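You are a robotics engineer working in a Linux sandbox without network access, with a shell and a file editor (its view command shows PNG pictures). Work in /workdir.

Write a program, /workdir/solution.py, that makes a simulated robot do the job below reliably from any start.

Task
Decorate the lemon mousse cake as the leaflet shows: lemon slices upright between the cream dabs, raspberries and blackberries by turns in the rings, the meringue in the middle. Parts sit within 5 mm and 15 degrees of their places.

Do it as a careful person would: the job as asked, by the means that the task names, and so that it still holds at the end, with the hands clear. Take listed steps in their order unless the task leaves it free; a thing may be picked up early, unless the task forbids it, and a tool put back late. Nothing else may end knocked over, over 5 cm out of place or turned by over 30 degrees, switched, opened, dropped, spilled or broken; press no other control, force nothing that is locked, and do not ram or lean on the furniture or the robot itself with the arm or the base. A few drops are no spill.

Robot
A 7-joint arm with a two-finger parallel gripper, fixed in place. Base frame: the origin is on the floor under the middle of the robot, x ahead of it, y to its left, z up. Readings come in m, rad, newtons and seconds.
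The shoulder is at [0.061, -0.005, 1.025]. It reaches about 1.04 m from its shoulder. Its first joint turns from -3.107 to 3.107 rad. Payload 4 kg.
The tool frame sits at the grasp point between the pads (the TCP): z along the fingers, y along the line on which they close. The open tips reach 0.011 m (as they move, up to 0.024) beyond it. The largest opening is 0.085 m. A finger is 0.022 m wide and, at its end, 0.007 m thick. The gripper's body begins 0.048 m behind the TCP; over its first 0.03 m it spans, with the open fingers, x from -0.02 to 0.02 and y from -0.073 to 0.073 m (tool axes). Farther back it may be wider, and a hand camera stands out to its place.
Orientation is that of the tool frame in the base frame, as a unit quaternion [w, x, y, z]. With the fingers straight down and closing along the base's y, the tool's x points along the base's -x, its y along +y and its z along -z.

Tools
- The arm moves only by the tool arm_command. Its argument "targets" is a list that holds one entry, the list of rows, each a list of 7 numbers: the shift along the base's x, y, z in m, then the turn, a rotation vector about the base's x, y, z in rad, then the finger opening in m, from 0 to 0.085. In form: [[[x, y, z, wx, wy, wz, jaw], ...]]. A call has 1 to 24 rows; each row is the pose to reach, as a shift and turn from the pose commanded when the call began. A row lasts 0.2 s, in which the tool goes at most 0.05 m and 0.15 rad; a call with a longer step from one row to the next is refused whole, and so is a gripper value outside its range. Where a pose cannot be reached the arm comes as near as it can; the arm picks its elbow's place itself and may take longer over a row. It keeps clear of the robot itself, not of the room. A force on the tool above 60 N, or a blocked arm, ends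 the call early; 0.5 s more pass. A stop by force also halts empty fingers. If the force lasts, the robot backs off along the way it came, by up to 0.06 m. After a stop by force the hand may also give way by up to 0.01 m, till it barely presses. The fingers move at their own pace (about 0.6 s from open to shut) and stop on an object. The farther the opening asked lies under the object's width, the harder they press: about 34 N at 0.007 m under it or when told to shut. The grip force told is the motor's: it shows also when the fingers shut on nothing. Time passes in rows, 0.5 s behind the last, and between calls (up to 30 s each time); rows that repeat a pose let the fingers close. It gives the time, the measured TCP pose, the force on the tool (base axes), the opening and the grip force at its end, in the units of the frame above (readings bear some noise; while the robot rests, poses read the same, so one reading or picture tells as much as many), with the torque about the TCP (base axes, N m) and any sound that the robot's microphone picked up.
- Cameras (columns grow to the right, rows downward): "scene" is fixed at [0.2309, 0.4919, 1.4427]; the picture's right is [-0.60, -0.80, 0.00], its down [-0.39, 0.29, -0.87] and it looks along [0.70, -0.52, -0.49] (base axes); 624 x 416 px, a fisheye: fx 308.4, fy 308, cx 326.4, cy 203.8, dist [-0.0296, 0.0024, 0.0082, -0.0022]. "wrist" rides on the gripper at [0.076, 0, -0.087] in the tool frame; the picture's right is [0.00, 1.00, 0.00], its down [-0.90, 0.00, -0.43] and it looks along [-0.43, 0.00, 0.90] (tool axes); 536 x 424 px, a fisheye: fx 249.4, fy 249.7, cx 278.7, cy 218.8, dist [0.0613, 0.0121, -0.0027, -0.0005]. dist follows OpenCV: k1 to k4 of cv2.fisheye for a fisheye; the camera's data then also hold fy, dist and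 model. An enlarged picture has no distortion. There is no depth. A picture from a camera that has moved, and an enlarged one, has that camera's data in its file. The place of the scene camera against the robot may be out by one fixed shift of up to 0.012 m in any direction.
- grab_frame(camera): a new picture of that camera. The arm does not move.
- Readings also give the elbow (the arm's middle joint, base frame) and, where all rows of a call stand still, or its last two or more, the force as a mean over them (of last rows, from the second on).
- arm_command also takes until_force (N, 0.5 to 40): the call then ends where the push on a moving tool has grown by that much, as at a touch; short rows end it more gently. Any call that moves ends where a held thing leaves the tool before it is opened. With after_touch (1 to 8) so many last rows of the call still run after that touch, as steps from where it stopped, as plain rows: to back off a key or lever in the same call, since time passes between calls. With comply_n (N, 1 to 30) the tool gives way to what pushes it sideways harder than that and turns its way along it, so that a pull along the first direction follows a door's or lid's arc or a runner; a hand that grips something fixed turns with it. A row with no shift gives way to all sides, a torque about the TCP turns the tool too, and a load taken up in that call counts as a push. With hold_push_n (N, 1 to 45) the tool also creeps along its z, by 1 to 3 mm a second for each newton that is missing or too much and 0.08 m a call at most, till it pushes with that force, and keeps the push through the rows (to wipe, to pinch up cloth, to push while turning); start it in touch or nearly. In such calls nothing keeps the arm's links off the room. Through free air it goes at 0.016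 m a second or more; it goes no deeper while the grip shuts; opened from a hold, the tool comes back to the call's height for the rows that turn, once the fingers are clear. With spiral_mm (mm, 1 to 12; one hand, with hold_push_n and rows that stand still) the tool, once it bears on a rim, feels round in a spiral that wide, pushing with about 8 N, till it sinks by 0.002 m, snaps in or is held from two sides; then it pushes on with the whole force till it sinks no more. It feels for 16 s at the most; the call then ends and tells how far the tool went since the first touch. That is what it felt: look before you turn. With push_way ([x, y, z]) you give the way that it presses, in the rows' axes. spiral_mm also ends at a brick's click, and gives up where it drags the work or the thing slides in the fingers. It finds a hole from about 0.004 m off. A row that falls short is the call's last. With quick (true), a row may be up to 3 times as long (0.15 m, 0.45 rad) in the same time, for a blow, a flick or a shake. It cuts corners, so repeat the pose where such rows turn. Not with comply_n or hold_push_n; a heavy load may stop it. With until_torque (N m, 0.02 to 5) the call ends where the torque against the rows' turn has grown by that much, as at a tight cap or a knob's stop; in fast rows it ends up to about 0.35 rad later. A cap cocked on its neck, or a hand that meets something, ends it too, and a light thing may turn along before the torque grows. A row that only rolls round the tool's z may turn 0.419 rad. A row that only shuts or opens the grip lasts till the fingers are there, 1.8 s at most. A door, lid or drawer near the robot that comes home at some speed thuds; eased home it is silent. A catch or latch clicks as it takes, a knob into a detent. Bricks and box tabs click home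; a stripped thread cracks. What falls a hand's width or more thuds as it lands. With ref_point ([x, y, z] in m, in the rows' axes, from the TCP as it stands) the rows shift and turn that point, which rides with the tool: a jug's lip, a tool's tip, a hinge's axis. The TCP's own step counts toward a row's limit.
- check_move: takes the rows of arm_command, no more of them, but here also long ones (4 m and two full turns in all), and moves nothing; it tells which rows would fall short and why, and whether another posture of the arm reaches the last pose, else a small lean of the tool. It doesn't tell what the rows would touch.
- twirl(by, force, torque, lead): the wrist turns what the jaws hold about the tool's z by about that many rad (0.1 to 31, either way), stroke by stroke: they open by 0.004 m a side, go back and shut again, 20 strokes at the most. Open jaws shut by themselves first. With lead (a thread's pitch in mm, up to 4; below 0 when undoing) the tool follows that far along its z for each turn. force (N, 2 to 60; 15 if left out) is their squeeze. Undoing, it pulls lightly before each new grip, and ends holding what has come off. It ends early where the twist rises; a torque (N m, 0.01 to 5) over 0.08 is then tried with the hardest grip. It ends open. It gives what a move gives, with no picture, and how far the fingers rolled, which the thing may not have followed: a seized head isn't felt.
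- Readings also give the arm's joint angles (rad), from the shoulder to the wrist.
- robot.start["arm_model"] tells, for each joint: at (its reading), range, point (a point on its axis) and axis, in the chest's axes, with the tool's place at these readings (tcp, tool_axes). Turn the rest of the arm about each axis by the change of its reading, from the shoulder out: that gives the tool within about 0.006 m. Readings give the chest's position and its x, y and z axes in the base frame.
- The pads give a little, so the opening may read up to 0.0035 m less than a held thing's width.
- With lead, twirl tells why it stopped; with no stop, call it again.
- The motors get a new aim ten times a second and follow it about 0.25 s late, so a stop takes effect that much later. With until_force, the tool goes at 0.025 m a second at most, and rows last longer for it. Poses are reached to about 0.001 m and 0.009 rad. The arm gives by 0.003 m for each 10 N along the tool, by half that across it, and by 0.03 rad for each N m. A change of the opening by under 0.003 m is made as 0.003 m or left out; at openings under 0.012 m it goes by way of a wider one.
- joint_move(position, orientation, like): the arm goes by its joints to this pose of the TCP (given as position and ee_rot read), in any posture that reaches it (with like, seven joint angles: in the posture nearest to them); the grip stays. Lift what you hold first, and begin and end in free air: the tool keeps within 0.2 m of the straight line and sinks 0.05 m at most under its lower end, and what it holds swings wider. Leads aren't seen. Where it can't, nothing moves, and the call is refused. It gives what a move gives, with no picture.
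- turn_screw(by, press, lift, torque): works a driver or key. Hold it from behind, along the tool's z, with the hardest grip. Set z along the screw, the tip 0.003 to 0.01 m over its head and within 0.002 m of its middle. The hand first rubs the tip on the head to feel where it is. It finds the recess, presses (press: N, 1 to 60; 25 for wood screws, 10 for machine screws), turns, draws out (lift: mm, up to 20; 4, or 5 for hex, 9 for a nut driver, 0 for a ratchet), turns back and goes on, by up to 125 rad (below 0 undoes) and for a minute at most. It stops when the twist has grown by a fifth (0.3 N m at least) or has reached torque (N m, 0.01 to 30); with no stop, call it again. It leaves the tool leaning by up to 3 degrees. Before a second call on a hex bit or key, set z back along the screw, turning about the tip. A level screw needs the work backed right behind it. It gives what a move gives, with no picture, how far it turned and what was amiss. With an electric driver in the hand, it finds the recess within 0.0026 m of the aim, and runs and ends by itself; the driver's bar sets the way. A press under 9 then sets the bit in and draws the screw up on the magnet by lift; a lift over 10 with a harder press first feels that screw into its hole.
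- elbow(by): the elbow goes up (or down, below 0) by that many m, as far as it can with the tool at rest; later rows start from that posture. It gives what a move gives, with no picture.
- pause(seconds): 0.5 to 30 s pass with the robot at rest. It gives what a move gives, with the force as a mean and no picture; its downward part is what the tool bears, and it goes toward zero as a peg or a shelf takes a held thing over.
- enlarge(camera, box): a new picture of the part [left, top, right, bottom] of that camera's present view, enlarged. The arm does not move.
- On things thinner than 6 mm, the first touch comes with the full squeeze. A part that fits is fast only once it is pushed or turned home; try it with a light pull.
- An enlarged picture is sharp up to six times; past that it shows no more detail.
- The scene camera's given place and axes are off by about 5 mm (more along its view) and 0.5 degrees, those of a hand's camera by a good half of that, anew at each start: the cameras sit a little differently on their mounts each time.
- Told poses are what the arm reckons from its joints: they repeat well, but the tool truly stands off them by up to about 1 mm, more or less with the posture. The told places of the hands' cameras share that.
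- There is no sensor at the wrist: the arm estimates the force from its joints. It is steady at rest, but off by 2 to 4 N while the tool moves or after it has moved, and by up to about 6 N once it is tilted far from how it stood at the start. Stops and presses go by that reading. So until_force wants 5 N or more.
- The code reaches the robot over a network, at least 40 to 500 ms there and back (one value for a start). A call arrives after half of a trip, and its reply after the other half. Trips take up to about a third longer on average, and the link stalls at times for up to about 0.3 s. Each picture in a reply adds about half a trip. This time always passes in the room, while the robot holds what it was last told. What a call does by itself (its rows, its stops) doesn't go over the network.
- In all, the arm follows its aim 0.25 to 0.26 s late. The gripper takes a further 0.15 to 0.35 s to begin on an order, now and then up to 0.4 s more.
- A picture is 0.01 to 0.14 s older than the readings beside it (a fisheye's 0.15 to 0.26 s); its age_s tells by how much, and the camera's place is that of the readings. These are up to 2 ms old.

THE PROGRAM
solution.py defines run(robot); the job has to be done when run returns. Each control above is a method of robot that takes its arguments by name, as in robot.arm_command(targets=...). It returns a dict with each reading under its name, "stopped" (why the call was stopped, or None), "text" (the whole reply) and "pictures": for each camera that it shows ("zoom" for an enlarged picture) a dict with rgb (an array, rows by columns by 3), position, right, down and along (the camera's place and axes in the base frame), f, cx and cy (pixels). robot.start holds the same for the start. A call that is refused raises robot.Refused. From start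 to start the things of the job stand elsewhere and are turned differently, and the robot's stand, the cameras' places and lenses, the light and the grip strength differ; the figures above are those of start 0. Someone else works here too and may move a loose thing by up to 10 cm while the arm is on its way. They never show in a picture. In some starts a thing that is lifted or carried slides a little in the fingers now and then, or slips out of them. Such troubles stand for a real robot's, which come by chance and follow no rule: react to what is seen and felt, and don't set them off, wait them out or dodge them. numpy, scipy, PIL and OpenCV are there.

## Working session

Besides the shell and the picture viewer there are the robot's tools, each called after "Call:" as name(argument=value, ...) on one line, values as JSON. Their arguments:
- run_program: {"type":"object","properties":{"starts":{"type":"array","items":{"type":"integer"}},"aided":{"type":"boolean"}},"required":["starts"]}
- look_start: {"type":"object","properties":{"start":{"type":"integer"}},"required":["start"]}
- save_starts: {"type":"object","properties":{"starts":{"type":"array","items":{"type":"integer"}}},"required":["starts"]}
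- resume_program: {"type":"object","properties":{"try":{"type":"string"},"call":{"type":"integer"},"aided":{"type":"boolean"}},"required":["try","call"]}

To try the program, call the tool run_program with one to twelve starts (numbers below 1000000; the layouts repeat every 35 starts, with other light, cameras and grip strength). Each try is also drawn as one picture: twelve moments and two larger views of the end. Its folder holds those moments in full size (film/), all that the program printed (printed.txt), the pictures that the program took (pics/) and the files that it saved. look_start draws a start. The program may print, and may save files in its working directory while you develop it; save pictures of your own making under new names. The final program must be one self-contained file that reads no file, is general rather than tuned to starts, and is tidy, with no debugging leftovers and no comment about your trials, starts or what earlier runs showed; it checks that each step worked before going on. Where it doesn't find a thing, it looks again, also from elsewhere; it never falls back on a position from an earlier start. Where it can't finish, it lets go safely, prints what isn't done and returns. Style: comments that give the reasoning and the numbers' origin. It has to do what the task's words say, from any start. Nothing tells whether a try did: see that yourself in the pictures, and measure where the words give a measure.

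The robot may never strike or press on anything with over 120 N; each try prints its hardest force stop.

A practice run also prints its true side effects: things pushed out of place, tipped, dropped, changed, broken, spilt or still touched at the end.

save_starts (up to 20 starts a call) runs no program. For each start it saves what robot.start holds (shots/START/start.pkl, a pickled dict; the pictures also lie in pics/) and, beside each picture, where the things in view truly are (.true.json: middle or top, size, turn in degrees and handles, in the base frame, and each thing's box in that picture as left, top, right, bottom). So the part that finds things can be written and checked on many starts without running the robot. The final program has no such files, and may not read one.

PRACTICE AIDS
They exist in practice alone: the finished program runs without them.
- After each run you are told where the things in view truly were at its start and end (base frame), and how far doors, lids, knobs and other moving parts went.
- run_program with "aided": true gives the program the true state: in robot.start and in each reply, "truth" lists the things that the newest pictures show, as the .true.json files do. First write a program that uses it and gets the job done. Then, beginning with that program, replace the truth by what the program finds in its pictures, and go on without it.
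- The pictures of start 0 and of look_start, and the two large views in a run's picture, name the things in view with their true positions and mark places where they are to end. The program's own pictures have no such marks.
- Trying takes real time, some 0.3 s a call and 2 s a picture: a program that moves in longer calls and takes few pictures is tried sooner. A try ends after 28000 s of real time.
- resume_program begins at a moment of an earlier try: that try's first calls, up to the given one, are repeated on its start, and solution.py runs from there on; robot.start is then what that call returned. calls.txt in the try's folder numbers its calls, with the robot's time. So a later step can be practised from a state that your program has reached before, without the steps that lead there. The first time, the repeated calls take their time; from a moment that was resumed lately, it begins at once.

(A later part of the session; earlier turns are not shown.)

Call:
run_program(starts=[5,6,8,11], aided=true)

```text
start 5: the program ran to its end; ended at 428 s after 246 calls; force stops 0; side effects: none; picture: runs/017_start5/film.png
truly, at the start (base frame, m): lemon mousse cake middle [0.543, 0.237, 0.784], turned -45.0 degrees; lemon slice middle [0.352, 0.367, 0.76], turned -148.0 degrees; lemon slice middle [0.336, 0.393, 0.76], turned -148.0 degrees; lemon slice middle [0.319, 0.419, 0.76], turned -148.0 degrees; lemon slice middle [0.303, 0.446, 0.76], turned -148.0 degrees; lemon slice middle [0.286, 0.472, 0.76], turned -148.0 degrees; lemon slice middle [0.27, 0.498, 0.76], turned -148.0 degrees; raspberry middle [0.675, 0.042, 0.759], turned -114.0 degrees; blackberry middle [0.649, -0.02, 0.75], turned 140.0 degrees; raspberry middle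 [0.797, 0.045, 0.751], turned -118.0 degrees; blackberry middle [0.75, -0.045, 0.75], turned -134.0 degrees; raspberry middle [0.583, 0.047, 0.751], turned 91.0 degrees; blackberry middle [0.707, 0.083, 0.761], turned 104.0 degrees; toasted meringue middle [0.733, 0.033, 0.764], turned 135.0 degrees; china berry board middle [0.684, 0.048, 0.744], turned -45.0 degrees
truly, at the end (base frame, m): lemon mousse cake middle [0.543, 0.237, 0.784], turned -45.0 degrees; lemon slice middle [0.462, 0.23, 0.83], turned -172.0 degrees; lemon slice middle [0.441, 0.272, 0.768], turned -126.0 degrees; lemon slice middle [0.555, 0.239, 0.825], turned 145.0 degrees; lemon slice middle [0.423, 0.362, 0.742], turned -141.0 degrees; lemon slice middle [0.552, 0.308, 0.841], turned -107.0 degrees; lemon slice middle [0.385, 0.412, 0.749], turned -173.0 degrees; raspberry middle [0.658, 0.165, 0.75], turned -23.0 degrees; blackberry middle [0.649, -0.02, 0.75], turned 140.0 degrees; raspberry middle [0.797, 0.045, 0.751], turned -118.0 degrees; blackberry middle [0.75, -0.045, 0.75], turned -134.0 degrees; raspberry middle [0.519, 0.142, 0.829], turned 77.0 degrees; blackberry middle [0.707, 0.083, 0.761], turned 104.0 degrees; toasted meringue middle [0.628, 0.14, 0.754], turned -71.0 degrees

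start 6: the program ran to its end; ended at 410 s after 251 calls; force stops 0; side effects: none; picture: runs/017_start6/film.png
truly, at the start (base frame, m): lemon mousse cake middle [0.474, 0.367, 0.784], turned 155.0 degrees; lemon slice middle [0.311, 0.465, 0.76], turned -134.0 degrees; lemon slice middle [0.289, 0.486, 0.76], turned -134.0 degrees; lemon slice middle [0.267, 0.508, 0.76], turned -134.0 degrees; lemon slice middle [0.245, 0.53, 0.76], turned -134.0 degrees; lemon slice middle [0.223, 0.551, 0.76], turned -134.0 degrees; lemon slice middle [0.2, 0.573, 0.76], turned -134.0 degrees; raspberry middle [0.605, 0.197, 0.759], turned 14.0 degrees; blackberry middle [0.654, 0.187, 0.761], turned 175.0 degrees; raspberry middle [0.733, 0.174, 0.751], turned 157.0 degrees; blackberry middle [0.67, 0.067, 0.761], turned -27.0 degrees; raspberry middle [0.594, 0.098, 0.751], turned -91.0 degrees; blackberry middle [0.651, 0.261, 0.75], turned -32.0 degrees; toasted meringue middle [0.686, 0.144, 0.764], turned 125.0 degrees; fruit slice rack middle [0.256, 0.519, 0.748], turned -44.0 degrees
truly, at the end (base frame, m): lemon mousse cake middle [0.474, 0.367, 0.784], turned 155.0 degrees; lemon slice middle [0.323, 0.382, 0.742], turned -53.0 degrees; lemon slice middle [0.423, 0.424, 0.825], turned 165.0 degrees; lemon slice middle [0.38, 0.465, 0.752], turned -140.0 degrees; lemon slice middle [0.434, 0.561, 0.742], turned -94.0 degrees; lemon slice middle [0.26, 0.518, 0.756], turned -134.0 degrees; lemon slice middle [0.2, 0.573, 0.76], turned -134.0 degrees; raspberry middle [0.598, 0.218, 0.759], turned 21.0 degrees; blackberry middle [0.654, 0.188, 0.761], turned 175.0 degrees; raspberry middle [0.733, 0.174, 0.751], turned 157.0 degrees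; blackberry middle [0.67, 0.067, 0.761], turned -27.0 degrees; raspberry middle [0.489, 0.165, 0.75], turned 64.0 degrees; blackberry middle [0.651, 0.261, 0.75], turned -32.0 degrees; toasted meringue middle [0.629, 0.155, 0.759], turned 160.0 degrees

start 8: the program ran to its end; ended at 10 s after 4 calls; force stops 0; side effects: none; picture: runs/017_start8/film.png
truly, at the start (base frame, m): lemon mousse cake middle [0.581, 0.4, 0.784], turned -35.0 degrees; lemon slice middle [0.455, 0.543, 0.76], turned -144.0 degrees; lemon slice middle [0.436, 0.568, 0.76], turned -144.0 degrees; lemon slice middle [0.418, 0.593, 0.76], turned -144.0 degrees; lemon slice middle [0.4, 0.618, 0.76], turned -144.0 degrees; lemon slice middle [0.381, 0.643, 0.76], turned -144.0 degrees; lemon slice middle [0.363, 0.668, 0.76], turned -144.0 degrees; raspberry middle [0.702, 0.137, 0.751], turned 149.0 degrees; blackberry middle [0.635, 0.199, 0.753], turned -9.0 degrees; raspberry middle [0.733, 0.286, 0.759], turned -173.0 degrees; blackberry middle [0.781, 0.059, 0.753], turned 72.0 degrees; raspberry middle [0.863, 0.192, 0.751], turned 137.0 degrees; blackberry middle [0.672, 0.281, 0.75], turned 30.0 degrees; toasted meringue middle [0.804, 0.175, 0.764], turned 135.0 degrees
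truly, at the end (base frame, m): lemon mousse cake middle [0.581, 0.4, 0.784], turned -35.0 degrees; lemon slice middle [0.455, 0.543, 0.76], turned -144.0 degrees; lemon slice middle [0.436, 0.568, 0.76], turned -144.0 degrees; lemon slice middle [0.418, 0.593, 0.76], turned -144.0 degrees; lemon slice middle [0.4, 0.618, 0.76], turned -144.0 degrees; lemon slice middle [0.381, 0.643, 0.76], turned -144.0 degrees; lemon slice middle [0.363, 0.668, 0.76], turned -144.0 degrees; blackberry middle [0.635, 0.199, 0.753], turned -9.0 degrees; raspberry middle [0.733, 0.286, 0.759], turned -173.0 degrees; raspberry middle [0.863, 0.192, 0.751], turned 137.0 degrees; blackberry middle [0.672, 0.281, 0.75], turned 30.0 degrees; toasted meringue middle [0.804, 0.175, 0.764], turned 135.0 degrees; china berry board middle [0.755, 0.19, 0.744], turned -45.0 degrees; fruit slice rack middle [0.409, 0.606, 0.748], turned -54.0 degrees; cake leaflet middle [0.785, 0.62, 0.873], turned -60.0 degrees
 in look_from
    self.travel(self.planner.viewpoint(target, eyes, **options))
    ~~~~~~~~~~~^^^^^^^^^^^^^^^^^^^^^^^^^^^^^^^^^^^^^^^^^^^^^^^^^
  File "solution.py", line 1209, in travel
    self.arm.follow(self.planner.route(goal, self.held))
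    ~~~~~~~~~~~~~~~^^^^^^^^^^^^^^^^^^^^^^^^^^^^^^^^^^^^^
  File "solution.py", line 232, in follow
    self.command(batch + batch[-1:] * 2)
    ~~~~~~~~~~~~^^^^^^^^^^^^^^^^^^^^^^^^
  File "solution.py", line 222, in command
    raise Trouble(f"a move ended early: {reply['stopped'] or 'out of reach'}")
<run_path>.Trouble: a move ended early: out of reach

start 11: the program ran to its end; ended at 422 s after 246 calls; force stops 0; side effects: none; picture: runs/017_start11/film.png
truly, at the start (base frame, m): lemon mousse cake middle [0.536, 0.303, 0.784], turned -61.0 degrees; lemon slice middle [0.393, 0.41, 0.76], turned -135.0 degrees; lemon slice middle [0.371, 0.432, 0.76], turned -135.0 degrees; lemon slice middle [0.349, 0.454, 0.76], turned -135.0 degrees; lemon slice middle [0.327, 0.476, 0.76], turned -135.0 degrees; lemon slice middle [0.305, 0.498, 0.76], turned -135.0 degrees; lemon slice middle [0.283, 0.52, 0.76], turned -135.0 degrees; raspberry middle [0.689, 0.144, 0.759], turned -17.0 degrees; blackberry middle [0.735, -0.043, 0.75], turned 136.0 degrees; raspberry middle [0.626, 0.144, 0.751], turned -151.0 degrees; blackberry middle [0.75, 0.025, 0.761], turned 16.0 degrees; raspberry middle [0.687, 0.204, 0.751], turned -44.0 degrees; blackberry middle [0.673, 0.07, 0.761], turned 58.0 degrees; toasted meringue middle [0.773, 0.075, 0.764], turned -11.0 degrees; china berry board middle [0.723, 0.078, 0.744], turned -45.0 degrees
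truly, at the end (base frame, m): lemon mousse cake middle [0.536, 0.303, 0.784], turned -61.0 degrees; lemon slice middle [0.322, 0.362, 0.742], turned 172.0 degrees; lemon slice middle [0.414, 0.38, 0.742], turned -132.0 degrees; lemon slice middle [0.423, 0.379, 0.757], turned -30.0 degrees; lemon slice middle [0.538, 0.372, 0.827], turned -124.0 degrees; lemon slice middle [0.407, 0.474, 0.752], turned -54.0 degrees; lemon slice middle [0.283, 0.52, 0.76], turned -135.0 degrees; raspberry middle [0.634, 0.222, 0.751], turned 50.0 degrees; blackberry middle [0.735, -0.043, 0.75], turned 136.0 degrees; raspberry middle [0.539, 0.23, 0.828], turned -84.0 degrees; blackberry middle [0.75, 0.025, 0.761], turned 16.0 degrees; raspberry middle [0.687, 0.204, 0.751], turned -44.0 degrees; blackberry middle [0.673, 0.07, 0.761], turned 58.0 degrees; toasted meringue middle [0.75, 0.091, 0.764], turned -6.0 degrees; fruit slice rack middle [0.338, 0.465, 0.748], turned -45.0 degrees
truly, parts that move: cream bakery box right side turns from 90 (shut) to 0 (open) degrees: 0 at the start, 0 to 0 on the way, 0 at the end; cream bakery box right lid wing turns from 90 (shut) to 0 (open) degrees: 0 at the start, 0 to 0 on the way, 0 at the end
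```

```bash
cd /workdir/dev && cat build.sh && wc -l src/*.py && cat src/10_base.py src/20_arm.py src/30_view.py
```

```text
#!/bin/bash
# build.sh extra... : concatenates the sources, the extra files and the harness into solution.py
cd /workdir/dev; cat src/*.py "$@" harness.py > ../solution.py; python -c "import ast;ast.parse(open('/workdir/solution.py').read())"
   84 src/10_base.py
  166 src/20_arm.py
  126 src/30_view.py
   64 src/40_edges.py
  137 src/50_cake.py
  185 src/60_parts.py
  259 src/70_table.py
  164 src/80_plan.py
  270 src/90_job.py
 1455 total
from contextlib import suppress
from dataclasses import dataclass
from functools import cached_property, lru_cache

import cv2
import numpy as np
from scipy import ndimage
from scipy.spatial.transform import Rotation

UP = np.array([0.0, 0.0, 1.0])


class Trouble(Exception):
    """A step did not go as planned; the job looks again and tries anew."""


def unit(v):
    return v / np.linalg.norm(v, axis=-1, keepdims=True)


def wrap(angle):
    return (angle + np.pi) % (2 * np.pi) - np.pi


def level(angle):
    """The level unit vector(s) with this heading."""
    return np.stack([np.cos(angle), np.sin(angle), np.zeros_like(angle, float)], -1)


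def heading(v):
    return np.arctan2(v[..., 1], v[..., 0])


def gap(a, b):
    """The distance of two points as seen from above."""
    return np.linalg.norm((a - b)[..., :2], axis=-1)


def angle_between(a, b):
    return np.arccos(np.clip(a @ b, -1, 1))


def turn(rotvec):
    return Rotation.from_rotvec(rotvec).as_matrix()


def rotvec(matrix):
    return Rotation.from_matrix(matrix).as_rotvec()


def around(count):
    return np.arange(count) * 2 * np.pi / count


def tool_axes(psi, pitch=0.0):
    """Fingers down, camera towards heading psi; pitch swings the tips towards the camera."""
    ahead = level(psi)
    x = np.cos(pitch) * ahead + np.sin(pitch) * UP
    z = np.sin(pitch) * ahead - np.cos(pitch) * UP
    return np.column_stack([x, np.cross(z, x), z])


@dataclass
class Pose:
    p: np.ndarray
    R: np.ndarray

    def __call__(self, points):
        return points @ self.R.T + self.p

    def __mul__(self, other):
        return Pose(self(other.p), self.R @ other.R)

    def inverse(self):
        return Pose(-self.R.T @ self.p, self.R.T)

    def shifted(self, by):
        return Pose(self.p + by, self.R)

    def nudged(self, step):
        """Shifted by step[:3] and turned about its own origin by step[3:]."""
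        return Pose(self.p + step[:3], turn(step[3:]) @ self.R)


# ------------------------------------------------------------------ hand and arm

OPEN = 0.085


def tip_depth(opening):
    """How far the tips reach beyond the TCP: 11 mm open, 24 mm shut, on a 57.5 mm link's arc."""
    return np.sqrt(0.0575 ** 2 - (opening / 2 - 0.0057) ** 2) - 0.033


def box_points(low, high, spacing):
    """Points all over the faces of a box."""
    ticks = [np.linspace(a, b, 2 + int((b - a) / spacing)) for a, b in zip(low, high)]
    grid = np.stack(np.meshgrid(*ticks), -1).reshape(-1, 3)
    return grid[(np.isclose(grid, low) | np.isclose(grid, high)).any(1)]


def hand_boxes(opening):
    """The hand as boxes (low corner, high corner, point spacing) in the tool frame.

    Fingers and knuckles follow the robot's description and the hand camera's picture;
    the bulk behind them is given about 5 mm more than it has.
    """
    tip, half = tip_depth(opening), opening / 2
    boxes = []
    for x, outer, z0, z1, spacing in ((0.011, 0.0075, 0.038, 0.0, 0.005),
                                      (0.011, 0.014, 0.038, 0.005, 0.007),
                                      (0.015, 0.031, 0.066, 0.033, 0.011)):
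        boxes.append(((-x, half, tip - z0), (x, half + outer, tip - z1), spacing))
        boxes.append(((-x, -half - outer, tip - z0), (x, -half, tip - z1), spacing))
    return boxes + [((-0.023, half - 0.004, -0.090), (0.023, 0.076, -0.038), 0.015),  # knuckles
                    ((-0.023, -0.076, -0.090), (0.023, 0.004 - half, -0.038), 0.015),
                    ((-0.033, -0.040, -0.100), (0.033, 0.040, -0.070), 0.020),   # palm
                    ((-0.047, -0.047, -0.330), (0.047, 0.047, -0.090), 0.030),   # body, wrist
                    ((-0.058, -0.021, -0.129), (-0.033, 0.021, -0.081), 0.020),  # plug
                    ((0.058, -0.022, -0.122), (0.103, 0.022, -0.076), 0.015),    # camera
                    ((0.035, -0.049, -0.179), (0.082, 0.049, -0.136), 0.020)]    # its mount


@lru_cache
def hand_points(opening):
    return np.vstack([box_points(*box) for box in hand_boxes(opening)])


class Arm:
    """Moves the tool and knows where the arm reaches."""

    def __init__(self, robot):
        self.robot = robot
        self.read(robot.start)
        self.aim, self.opening = self.pose, min(self.width, OPEN)
        model = robot.start["arm_model"]
        joints = np.array(model["point"])
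        self.shoulder = joints[1] + robot.start["chest position"]
        self.upper_arm = np.linalg.norm(joints[3] - joints[1])
        self.forearm = np.linalg.norm(joints[5] - joints[3])
        self.hand = np.linalg.norm(model["tcp"] - joints[5])
        # 8 mm short of the stretched arm leaves the elbow bent by 0.3 rad.
        self.reach = self.upper_arm + self.forearm - 0.008

    def read(self, reply):
        w, x, y, z = reply["ee_rot"]
        self.pose = Pose(np.array(reply["position"], float),
                         Rotation.from_quat([x, y, z, w]).as_matrix())
        self.width, self.squeeze = reply["grip_width"], reply["grip_force"]
        self.push = reply.get("mean force", reply["contact_force"])[2]
        self.roll = reply["joint angles"][6]

    def wrist(self, pose):
        """The wrist's place as seen from the shoulder."""
        return pose.p - self.hand * pose.R[:, 2] - self.shoulder

    def joints(self, pose):
        """Elbow bend and the three wrist angles, with the elbow straight above the arm's line."""
        a, b, wrist = self.upper_arm, self.forearm, self.wrist(pose)
        elbow = np.arccos(np.clip((wrist @ wrist - a * a - b * b) / (2 * a * b), -1, 1))
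        slope = (np.arctan2(np.hypot(*wrist[:2]), wrist[2]) + elbow
                 - np.arctan2(b * np.sin(elbow), a + b * np.cos(elbow)))
        out = level(heading(wrist))
        forearm = np.sin(slope) * out + np.cos(slope) * UP
        x, y, z = pose.R.T
        hinge = unit(np.cross(forearm, z) + 1e-9)
        return (elbow, angle_between(hinge, np.cross(UP, out)), angle_between(forearm, z),
                np.arctan2(x @ hinge, -y @ hinge))

    def strain(self, pose):
        """0 for an easy posture, growing towards the joints' ends, infinite if out of reach.

        The bounds keep 0.15 to 0.35 rad from the ends in arm_model and from the straight wrist.
        """
        if np.linalg.norm(self.wrist(pose)) > self.reach:
            return np.inf
        elbow, twist, bend, roll = self.joints(pose)
        if elbow > 2.35 or twist > 1.6 or not 0.35 < bend < 1.88 or abs(roll) > 2.7:
            return np.inf
        return (max(0, 0.6 - elbow) + max(0, 0.7 - bend) + max(0, bend - 1.65)
                + max(0, abs(roll) - 2.0) + 0.05 * abs(roll))

    def lean_and_heading(self, pose, roll):
        """Splits a tool's turn into a lean and a heading, unwound as the last joint is."""
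        across = np.cross(-UP, pose.R[:, 2])
        lean = across * angle_between(-UP, pose.R[:, 2]) / max(np.linalg.norm(across), 1e-9)
        near = heading(self.wrist(pose)) + roll
        return np.r_[lean, near + wrap(heading(turn(-lean) @ pose.R[:, 0]) - near)]

    def path(self, goal, height=None, step=0.04):
        """Poses one row apart up to goal: straight, or by way of that height of the TCP."""
        start = self.lean_and_heading(self.aim, self.roll)
        end = self.lean_and_heading(goal, self.joints(goal)[3])
        corners = [np.r_[self.aim.p, start], np.r_[goal.p, end]]
        if height is not None:
            corners[1:1] = [np.r_[c[:2], max(c[2], height), c[3:]] for c in corners]
        poses = []
        for a, b in zip(corners, corners[1:]):
            rows = max(np.linalg.norm((b - a)[:3]) / step, np.linalg.norm((b - a)[3:]) / 0.12)
            for c in np.linspace(a, b, int(np.ceil(rows)) + 1)[1:]:
                poses.append(self.drawn_in(Pose(c[:3], turn(c[3:6]) @ tool_axes(c[6]))))
        return poses[:-1] + [goal]

    def drawn_in(self, pose):
        """The pose, drawn level towards the shoulder as far as the arm's length demands."""
        wrist = self.wrist(pose)
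        excess = np.hypot(*wrist[:2]) - np.sqrt(max(self.reach ** 2 - wrist[2] ** 2, 0))
        return pose.shifted(-max(excess, 0) * level(heading(wrist)))

    def command(self, poses):
        """One call. Its rows count from the pose last commanded, which self.aim keeps track of."""
        rows = [[*(pose.p - self.aim.p), *rotvec(pose.R @ self.aim.R.T), self.opening]
                for pose in poses]
        try:
            reply = self.robot.arm_command(targets=[[[float(v) for v in row] for row in rows]])
        except self.robot.Refused as refusal:
            raise Trouble(f"a move was refused: {refusal}")
        self.read(reply)
        miss = np.r_[self.pose.p - poses[-1].p, rotvec(self.pose.R @ poses[-1].R.T)]
        if reply["stopped"] or np.linalg.norm(miss[:3]) > 0.005 or np.linalg.norm(miss[3:]) > 0.05:
            self.aim = self.pose
            raise Trouble(f"a move ended early: {reply['stopped'] or 'out of reach'}")
        # The arm stops some 0.3 mm off at random; only what persists is worth correcting.
        self.aim = poses[-1].nudged(0.25 * miss)

    def follow(self, poses, opening=None):
        """Runs through the poses and lets the arm settle for two rows at the last."""
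        if opening is not None:
            self.opening = opening
        for first in range(0, len(poses), 22):
            batch = poses[first:first + 22]
            self.command(batch + batch[-1:] * 2)

    def move(self, goal, step=0.04, opening=None):
        self.follow(self.path(goal, step=step), opening)

    def jaws(self, opening):
        self.opening = opening
        self.command([self.aim])

    def squeezes(self, count):
        """Fresh readings of the grip force: up to 0.2 N if empty, else good to about 0.35 N."""
        for _ in range(count):
            self.read(self.robot.pause(seconds=0.5))
            yield self.squeeze

    def feels_something(self):
        return self.squeeze > 0.35 or any(squeeze > 0.35 for squeeze in self.squeezes(8))


# ------------------------------------------------------------------ pictures

class View:
    """One picture of the hand camera, with the geometry to measure in it."""

    def __init__(self, picture, camera, opening):
        self.rgb = np.asarray(picture["rgb"], np.float32)
        self.camera, self.opening = camera, opening
        self.told = Pose(np.array(picture["position"], float), Rotation.from_matrix(
            np.column_stack([picture[k] for k in ("right", "down", "along")])).as_matrix())
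        self.focal = np.array([picture["f"], picture.get("fy", picture["f"])], float)
        self.centre = np.array([picture["cx"], picture["cy"]]) - 0.5  # told from the corner
        self.size = np.array(self.rgb.shape[1::-1])
        self.bend = None
        if picture.get("model") == "fisheye":
            theta = np.linspace(0, 1.6, 801)
            self.bend = theta, theta * np.polyval([*picture["dist"][::-1], 1], theta ** 2)

    @property
    def tool(self):
        return self.told * self.camera.told_mount.inverse()

    @property
    def eye(self):
        return self.tool * self.camera.mount

    def project(self, points):
        v = self.eye.inverse()(points)
        if self.bend is None:
            return v[..., :2] / np.maximum(v[..., 2:], 1e-3) * self.focal + self.centre
        off = np.maximum(np.linalg.norm(v[..., :2], axis=-1, keepdims=True), 1e-9)
        radius = np.interp(np.arctan2(off, v[..., 2:]), *self.bend)
        return v[..., :2] / off * radius * self.focal + self.centre

    def rays(self, pixels):
        v = (pixels - self.centre) / self.focal
        radius = np.maximum(np.linalg.norm(v, axis=-1, keepdims=True), 1e-9)
        theta = np.arctan(radius) if self.bend is None else np.interp(radius, *self.bend[::-1])
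        return np.concatenate([v / radius * np.sin(theta), np.cos(theta)], -1) @ self.eye.R.T

    def on_level(self, pixels, z):
        """Where the pixels' rays come down to height z."""
        rays = self.rays(pixels)
        return self.eye.p + rays * (z - self.eye.p[2]) / np.minimum(rays[..., 2:], -1e-3)

    def scale(self, point):
        """Pixels for each metre at that point."""
        step = 0.001 * self.eye.R[:, 0]
        return np.linalg.norm(self.project(point + step) - self.project(point)) / 0.001

    @staticmethod
    def sample(image, pixels):
        """The image's values at these pixels, 0 outside it."""
        grid = np.asarray(pixels, np.float32)
        rows = grid.reshape(-1, *grid.shape[-2:]) if grid.ndim > 1 else grid.reshape(1, 1, 2)
        values = cv2.remap(image, rows, None, cv2.INTER_LINEAR)
        return values.reshape(grid.shape[:-1] + image.shape[2:])

    @cached_property
    def free(self):
        """1 where the picture shows the room: not the hand, not the fisheye's black corners."""
        mask = np.ones(self.rgb.shape[:2], np.uint8)
        for box in hand_boxes(self.opening)[:9]:
            pixels = self.project(self.tool(box_points(*box)))
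            cv2.fillConvexPoly(mask, cv2.convexHull(np.int32(pixels.round())), 0)
        if self.bend is not None:
            v, u = np.indices(mask.shape)
            mask[np.hypot(u - self.centre[0], v - self.centre[1]) > 1.12 * self.focal[0]] = 0
        return cv2.erode(mask, np.ones((5, 5)), borderValue=0).astype(np.float32)

    def shows(self, points):
        return self.sample(self.free, self.project(points)) > 0.99

    @cached_property
    def log(self):
        """Logarithms of red, green and blue: their differences hardly change with the light."""
        return np.log(cv2.GaussianBlur(self.rgb, (0, 0), 0.7) / self.camera.white + 8)

    @cached_property
    def yellow(self):
        """About 0.8 on glaze and rind, 0.3 on wood, 0.1 on cream, 0 on white things."""
        return 1 - np.exp(np.minimum(self.log[..., 2] - self.log[..., 1], 0))

    @cached_property
    def warm(self):
        """Red over blue: about 0.5 on wood and on the meringue, 0 on white things."""
        return self.log[..., 0] - self.log[..., 2]

    @cached_property
    def purple(self):
        """Lack of green: 0.4 and more on both kinds of berry, about 0 or less on all else."""
        return (self.log[..., 0] + self.log[..., 2]) / 2 - self.log[..., 1]


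class Camera:
    """The hand camera. Its true mount differs from the told one and is measured at the start."""

    def __init__(self, robot, arm):
        self.robot, self.arm = robot, arm
        self.readings = []
        self.white = np.ones(3, np.float32)
        self.lens = self.view(robot.start["pictures"]["wrist"])
        self.mount = self.told_mount

    def view(self, picture):
        view = View(picture, self, self.arm.width)
        # The tool's pose is read with more noise than the camera's, so their relation is averaged.
        self.readings.append(self.arm.pose.inverse() * view.told)
        self.told_mount = Pose(np.mean([m.p for m in self.readings], 0), Rotation.from_matrix(
            np.array([m.R for m in self.readings])).mean().as_matrix())
        return view

    def frame(self):
        return self.view(self.robot.grab_frame(camera="wrist")["pictures"]["wrist"])

    def zoom(self, point, radius):
        """An enlarged picture of what lies within radius of the point."""
        lens = self.lens
        lens.told = self.arm.pose * self.told_mount
        pixels = lens.project(point + radius * np.vstack([lens.eye.R.T[:2], -lens.eye.R.T[:2]]))
        half = min(np.ptp(pixels, axis=0).max(), lens.size.min()) / 2
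        middle = np.clip(lens.project(point), half, lens.size - half)
        box = [int(v) for v in (*(middle - half), *(middle + half))]
        return self.view(self.robot.enlarge(camera="wrist", box=box)["pictures"]["zoom"])
```

```bash
cd /workdir/dev && cat src/40_edges.py src/50_cake.py
```

```text
# ------------------------------------------------------------------ fitting outlines

def hull_outline(view, points, spacing):
    """Points along the outline of a convex body in this view, and their outward normals."""
    order = cv2.convexHull(np.float32(view.project(points)), returnPoints=False)[:, 0]
    corners = points[np.r_[order, order[0]]]
    pixels = view.project(corners)
    run = np.r_[0, np.cumsum(np.linalg.norm(np.diff(pixels, axis=0), axis=1))]
    step = spacing * view.scale(points.mean(0))
    at = np.arange(step / 2, run[-1], step)
    side = np.searchsorted(run, at) - 1
    along = corners[side + 1] - corners[side]
    outline = corners[side] + along * ((at - run[side]) / np.diff(run)[side])[:, None]
    normals = unit(np.cross(along, outline - view.eye.p))
    outward = np.sign(np.sum(normals * (outline - points.mean(0)), 1))
    return outline, normals * outward[:, None]


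def tube_outline(view, middle, radius, thickness, count, side):
    """The outer (side 1) or inner (side -1) outline of a level ring of round section."""
    spokes = level(around(count))
    line = middle + radius * spokes
    normals = side * unit(np.cross(line - view.eye.p, np.cross(UP, spokes)))
    return line + thickness * normals, normals


def find_edges(view, image, points, normals, reach):
    """Along each normal: how far off the image falls most steeply, and by how much.

    In an image of several channels a change of any sign counts.
    """
    pixel = 1 / view.scale(points.mean(0))
    reach = max(reach, 2 * pixel)
    step = max(pixel / 2, reach / 16)
    blur = max(1.2 * pixel, reach / 8) / step
    count = int(reach / step + 2 * blur)
    offsets = np.arange(-count, count + 1) * step
    pixels = view.project(points[:, None] + offsets[:, None] * normals[:, None])
    slope = ndimage.gaussian_filter1d(view.sample(image, pixels), blur, 1, 1, mode="nearest")
    slope = -slope if image.ndim == 2 else np.linalg.norm(slope, axis=2)
    # Of two like edges the nearer one wins.
    best = np.argmax((slope * (1 - 0.4 * (offsets / offsets[-1]) ** 2))[:, 1:-1], 1) + 1
    before, peak, after = (slope[np.arange(len(best)), best + k] for k in (-1, 0, 1))
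    shift = np.clip((before - after) / np.minimum(2 * (before - 2 * peak + after), -1e-9), -1, 1)
    return offsets[best] + step * shift, peak * blur * np.sqrt(2 * np.pi)


def lever_rows(points, normals, origin):
    """How far each point goes along its normal for a shift and a turn about origin."""
    return np.hstack([normals, np.cross(points - origin, normals)])


def robust_step(rows, offsets, weights, noise, freedom):
    """Least squares that lose interest in offsets far beyond noise.

    freedom is how far each unknown is expected to be off; 0 holds it fixed.
    """
    scaled, step = rows * freedom, np.zeros(rows.shape[1])
    for width in (8, 4, 2, 1, 1, 1):
        w = weights / (1 + ((offsets - scaled @ step) / (width * noise)) ** 2) ** 2 / noise ** 2
        step = np.linalg.solve(scaled.T * w @ scaled + np.eye(len(step)), scaled.T * w @ offsets)
    return step * freedom


# ------------------------------------------------------------------ the cake

# The cake's frame has its origin in the middle of the glaze and its x along a slice's slot.
# The sizes were measured in hand-camera pictures from several sides.
CAKE_RADIUS, CAKE_HEIGHT, PLATE_RADIUS = 0.100, 0.078, 0.1165
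RING_ORBIT, RING_RADIUS, CENTRE_RING_RADIUS, CREAM_RADIUS = 0.076, 0.0144, 0.0204, 0.0033
SLOT_ORBIT, DAB_HEIGHT = 0.067, 0.010
RINGS = ([(np.zeros(3), CENTRE_RING_RADIUS)]
         + [(RING_ORBIT * level(a + np.pi / 6), RING_RADIUS) for a in around(6)])


def cake_edges(view, cake, reach):
    """The glaze's edges at the rim and the cream rings: points, normals, offsets, weights."""
    parts = [tube_outline(view, cake(-0.0013 * UP), CAKE_RADIUS, 0, 120, 1)]
    for middle, radius in RINGS:
        for side in (1, -1):
            points, normals = tube_outline(view, cake(middle + 0.0027 * UP), radius,
                                           CREAM_RADIUS, 36, side)
            parts.append((points, -normals))
    points, normals = map(np.vstack, zip(*parts))
    shown = view.shows(points)
    if shown.sum() < 60:
        raise Trouble("the cake is not in view")
    points, normals = points[shown], normals[shown]
    offsets, fall = find_edges(view, view.yellow, points, normals, reach)
    return points, normals, offsets, 1.0 * (fall > 0.15)


def fit_cake(view, cake, reaches=(0.006, 0.004, 0.002, 0.002), rise=0.0):
    """The cake's pose near this guess, or None. Its height may change by about rise."""
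    noise = 0.0003 + 0.3 / view.scale(cake.p)
    try:
        for reach in reaches:
            points, normals, offsets, weights = cake_edges(view, cake, reach)
            cake = cake.nudged(robust_step(lever_rows(points, normals, cake.p), offsets, weights,
                                           noise, np.array([0.01, 0.01, rise, 0, 0, 0.1])))
        _, _, offsets, weights = cake_edges(view, cake, 0.003)
    except Trouble:
        return None
    # Glare and the parts on the cake hide up to half of the edges; a wrong pose meets a fifth.
    fit_cake.quality = np.mean(weights * (np.abs(offsets) < 2 * noise))
    return cake if fit_cake.quality > 0.4 else None


def circle_through(points):
    """Middle and radius of the circle on which most of these points lie."""
    def circle(some):
        x, y, c = np.linalg.lstsq(np.c_[2 * some, np.ones(len(some))], np.sum(some ** 2, 1))[0]
        return np.array([x, y]), np.sqrt(max(c + x * x + y * y, 1e-9))

    def near(middle, radius):
        return np.abs(np.linalg.norm(points - middle, axis=1) - radius) < 0.012 * np.ptp(points)

    points, random = points - (mean := points.mean(0)), np.random.default_rng(0)
    on = max((near(*circle(random.choice(points, 3))) for _ in range(150)), key=np.sum)
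    middle, radius = circle(points[on])
    return middle + mean, radius


def find_cake(view):
    """A big yellow disc with the pattern of cream rings; its size tells how far down it is."""
    for threshold in (0.55, 0.65, 0.45):
        mask = np.uint8((view.yellow > threshold) * view.free)
        contours = cv2.findContours(mask, cv2.RETR_EXTERNAL, cv2.CHAIN_APPROX_NONE)[0]
        for contour in sorted((c for c in contours if len(c) > 150), key=len, reverse=True)[:3]:
            rim = view.on_level(contour[:, 0], view.eye.p[2] - 1) - view.eye.p
            middle, radius = circle_through(rim[:, :2])
            top = view.eye.p + np.r_[middle, -1] * CAKE_RADIUS / radius
            if not 0.12 < view.eye.p[2] - top[2] < 0.6:
                continue
            spokes = level(around(24))
            cream = np.vstack([m + r * spokes + 0.004 * UP for m, r in RINGS[1:]])
            glaze = np.vstack([m + 0.4 * r * spokes for m, r in RINGS[1:]])

            def contrast(cake):
                return (view.sample(view.yellow, view.project(cake(glaze))).sum()
                        - view.sample(view.yellow, view.project(cake(cream))).sum())

            guess = max((Pose(top, turn(yaw * UP)) for yaw in around(40) / 6), key=contrast)
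            cake = fit_cake(view, guess, rise=0.01)
            if cake is not None:
                return cake
    return None


def fingertip_edges(view, reach):
    """The outlines of the two pads: 22 mm wide, 7 mm thick, their corners rounded by 5 mm."""
    tip, arc = tip_depth(view.opening), np.linspace(0, np.pi / 2, 7)
    corner = np.c_[0.006 + 0.005 * np.cos(arc), tip - 0.005 + 0.005 * np.sin(arc)]
    face = np.vstack([corner, [0.011, tip - 0.037]])
    face = np.vstack([face, face * [-1, 1]])
    parts = []
    for side in (1, -1):
        pad = np.vstack([np.insert(face, 1, side * (view.opening / 2 + y), 1)
                         for y in (0.0002, 0.0072)])
        points, normals = hull_outline(view, view.tool(pad), 0.001)
        # Only towards the gap and the tip is there no finger behind the pad.
        clear = ((side * normals @ view.tool.R[:, 1] < 0.3)
                 & (view.tool.inverse()(points)[:, 2] > tip - 0.022))
        parts.append((points[clear], normals[clear]))
    points, normals = map(np.vstack, zip(*parts))
    offsets, change = find_edges(view, view.log, points, normals, reach)
    return points, normals, offsets, 1.0 * (change > 0.2)


def calibrate(camera, cake, cake_views, finger_view):
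    """Fits the camera's mount and the cake together, and returns the cake.

    The cake, seen from several sides, tells how the camera is turned. The fingertips tell
    where it sits, to a quarter of a millimetre. The mount is told to about 3 mm and 0.3 degrees.
    """
    freedom = np.array([0.01, 0.01, 0.01, 0, 0, 0.1] + [0.004] * 3 + [0.006] * 3)
    stages = [(reach, cake_views) for reach in (0.008, 0.005, 0.003, 0.002)]
    stages += [(reach, cake_views + [finger_view]) for reach in (0.002, 0.002, 0.0015)]
    for reach, views in stages:
        rows, offsets, weights = [], [], []
        for view in views:
            on_hand = view is finger_view
            points, normals, offset, weight = (fingertip_edges(view, reach) if on_hand
                                               else cake_edges(view, cake, reach))
            by_eye = -lever_rows(points, normals, view.eye.p)
            rows.append(np.hstack([lever_rows(points, normals, cake.p) * (not on_hand),
                                   by_eye[:, :3] @ view.tool.R, by_eye[:, 3:] @ view.tool.R]))
            offsets.append(offset)
            # The pads' edges are some ten times truer than those of piped cream.
            weights.append(weight * (100 if on_hand else 1))
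        step = robust_step(np.vstack(rows), np.concatenate(offsets), np.concatenate(weights),
                           0.0004, freedom)
        cake, camera.mount = cake.nudged(step[:6]), camera.mount.nudged(step[6:])
    # The top of the cream rings is as good as white, which gives the colour cast.
    tops = cake(np.vstack([m + r * level(around(24)) + 0.006 * UP for m, r in RINGS]))
    cream = np.median(np.vstack([view.sample(view.rgb, view.project(tops))[view.shows(tops)]
                                 for view in cake_views]), 0)
    camera.white = cream / cream.mean()
    return cake
```

```bash
cd /workdir/dev && cat src/60_parts.py
```

```text
# ------------------------------------------------------------------ the parts

def turned_body(*profile):
    """Points on a round body from (height, radius) pairs in mm."""
    return np.vstack([r * level(around(24)) + h * UP for h, r in profile]) / 1000


def half_disc(length, thickness, height):
    arc = np.linspace(0, np.pi, 25)
    return np.vstack([np.c_[length / 2 * np.cos(arc), np.full(25, y), height * np.sin(arc)]
                      for y in (-thickness / 2, thickness / 2)])


@dataclass(eq=False)
class Kind:
    """A kind of part. Its frame has the origin in the middle of its foot and z upwards."""
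    name: str
    body: np.ndarray  # points whose hull is its outline
    waist: float      # the height on its axis at which the pads should bear
    bites: tuple      # how far the tips may reach past the waist, best first
    wide: float       # the opening to go round it
    near: float       # the opening just clear of it
    free: float       # the opening to let go of it
    holds: tuple      # the openings to ask for, in turn, until it is felt

    @property
    def middle(self):
        return 0.45 * self.body[:, 2].max() * UP


BERRY = turned_body((30, 8.3), (80, 9), (200, 9.6), (350, 9.8), (500, 9.6), (650, 9), (800, 7.7),
                    (920, 5.4), (990, 3.7))  # heights in thousandths of the whole
BERRY_HOLDS = (0.0195, 0.0194, 0.0193, 0.0193, 0.0192, 0.0192, 0.0191, 0.0191, 0.0190, 0.0190)
MERINGUE = Kind("meringue", turned_body((0, 14.2), (3, 15.1), (9, 15.2), (20, 10.3), (32, 0.6)),
                0.008, (0.0015, 0.0005), 0.042, 0.0335, 0.037,
                (0.0298, 0.0296, 0.0295, 0.0294, 0.0293, 0.0292, 0.0290, 0.0288))
SLICE = Kind("lemon slice", half_disc(0.0486, 0.005, 0.025), 0.019, (0.005, 0.003), 0.016, 0.016, 0.014,
             (0.0046, 0.0046, 0.0044, 0.0042, 0.0042))
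RASPBERRY = Kind("raspberry", BERRY * [1, 1, 0.021], 0.008, (0.003, 0.002, 0.001),
                 0.030, 0.0226, 0.026, BERRY_HOLDS)
BLACKBERRY = Kind("blackberry", BERRY * [1, 1, 0.025], 0.009, (0.003, 0.002, 0.001),
                  0.030, 0.0226, 0.026, BERRY_HOLDS)


@dataclass(eq=False)
class Part:
    kind: Kind
    pose: Pose

    @property
    def middle(self):
        return self.pose(self.kind.middle)

    @property
    def axis(self):
        return self.pose.R[:, 2]

    @property
    def tilt(self):
        return angle_between(self.axis, UP)

    @property
    def upright(self):
        return self.tilt < 0.01

    @property
    def points(self):
        return self.pose(self.kind.body)

    def moved(self, by):
        return Part(self.kind, by * self.pose)


def colour_mask(view, kind):
    """The pixels that have this kind's colour."""
    if kind is SLICE:
        return view.yellow > 0.38
    if kind is MERINGUE:
        return (view.warm > 0.18) & (view.purple < 0.05) & (view.yellow < 0.5)
    red = (view.purple > 0.18) & (view.warm > 0.6)
    if kind is RASPBERRY:
        return red
    # A blackberry's shaded side is hardly purple, so being dark counts too.
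    green = view.log[..., 1]
    dark = np.clip(np.median(green[view.free > 0]) - green, 0, 1.6)
    return (view.purple + 0.05 * dark > 0.11) & ~ndimage.binary_dilation(red, iterations=3)


def blobs(view, mask, near, bridge, least):
    """The mask's patches as arrays of pixels. Sizes are in m, as they show at the point near."""
    scale = view.scale(near)
    mask = np.uint8(mask * view.free)
    speck = max(1, int(0.0012 * scale))
    mask = cv2.morphologyEx(mask, cv2.MORPH_OPEN, np.ones((speck, speck)))
    joined = cv2.distanceTransform(1 - mask, cv2.DIST_L2, 3) <= bridge / 2 * scale
    count, labels = cv2.connectedComponents(np.uint8(joined))
    v, u = np.nonzero(mask)
    patches = (np.c_[u, v][labels[v, u] == k] for k in range(1, count))
    return [patch for patch in patches if len(patch) > (least * scale) ** 2]


def tangent_planes(view, pixels):
    """Planes through the camera that touch a patch all round, as rows of normal and distance.

    Where the hand or the picture's border cuts the patch there is no plane.
    """
    corners = cv2.convexHull(pixels.astype(np.int32))[:, 0]
    rays = view.rays(corners)
    middle = unit(rays.mean(0))
    right = unit(np.cross(view.eye.R[:, 1], middle))
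    ways = level(around(32)) @ np.array([right, np.cross(middle, right), middle])
    reach = rays / (rays @ middle)[:, None] @ ways.T
    normals = unit(ways - reach.max(0)[:, None] * middle)
    whole = view.sample(cv2.erode(view.free, np.ones((5, 5))), corners[reach.argmax(0)]) > 0.99
    return np.c_[normals, normals @ view.eye.p][whole]


def patch_planes(view, part):
    """The tangent planes of the patch of the part's colour that lies where the part is thought."""
    # A highlight may cut a slice's rind in two, some 10 mm apart; the next slice is 26 mm off.
    bridge = 0.015 if part.kind is SLICE else 0.002
    expected = view.project(part.middle)
    patches = blobs(view, colour_mask(view, part.kind), part.middle, bridge, 0.008)
    patch = min(patches, key=lambda p: np.linalg.norm(p.mean(0) - expected), default=None)
    if patch is None or np.linalg.norm(patch.mean(0) - expected) > 0.025 * view.scale(part.middle):
        raise Trouble(f"the {part.kind.name} is not where it was")
    return tangent_planes(view, patch)


def edge_planes(view, part, reach):
    """Tangent planes from the changes of colour near the part's expected outline."""
    points, normals = hull_outline(view, part.points, 0.002)
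    # Brightness counts little, or the part's shadow would be taken for the part.
    colour = np.dstack([view.warm, view.yellow, 0.25 * view.log[..., 1]])
    offsets, change = find_edges(view, colour, points, normals, reach)
    planes = np.c_[normals, np.sum(points * normals, 1) + offsets]
    return planes[view.shows(points) & (change > 0.05)]


def upper(planes, kind):
    """Leaves out the planes that touch a standing slice's foot, which a pocket or cream hides."""
    return planes[planes[:, 2] > -0.06] if kind is SLICE else planes


def plane_offsets(planes, part):
    """For each plane: the part's point nearest to it, and how far outside that it lies."""
    points = part.points
    touching = points[np.argmax(points @ planes[:, :3].T, 0)]
    return touching, planes[:, 3] - np.sum(touching * planes[:, :3], 1)


def fit_planes(planes, part, shift, twist):
    """The part moved into the planes, and the typical misfit. shift and twist are its freedom."""
    for _ in range(5):
        touching, offsets = plane_offsets(planes, part)
        # The last unknown is by how much the patches are too big or too small all round.
        rows = np.c_[lever_rows(touching, planes[:, :3], part.pose.p), np.ones(len(planes))]
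        step = robust_step(rows, offsets, 1.0, 0.0006, np.r_[shift, twist, 0.0001])
        part = Part(part.kind, part.pose.nudged(step[:6]))
    offsets = plane_offsets(planes, part)[1] - step[6]
    return part, np.sqrt(np.mean(np.minimum(offsets ** 2, 0.002 ** 2)))


def tilted(tilt, way):
    """A part's axes when it is tipped by tilt about its x, which points towards heading way."""
    return turn(way * UP) @ turn(tilt * level(0.0))


@lru_cache
def attitudes():
    return np.array([tilted(tilt, way) for tilt in np.radians(np.arange(0, 131, 10))
                     for way in around(36)])


def search_planes(planes, kind):
    """The pose, of all that the part may have, that fits the planes best, and its misfit."""
    normals = planes[:, :3]
    rest = planes[:, 3] - np.array([(normals @ R @ kind.body.T).max(1) for R in attitudes()])
    places = rest @ np.linalg.pinv(normals).T
    misfit = np.abs(rest - places @ normals.T).mean(1)
    return min((fit_planes(planes, Part(kind, Pose(places[k], attitudes()[k])),
                           [0.01] * 3, [0.2] * 3) for k in np.argsort(misfit)[:40:4]),
               key=lambda fit: fit[1])
```

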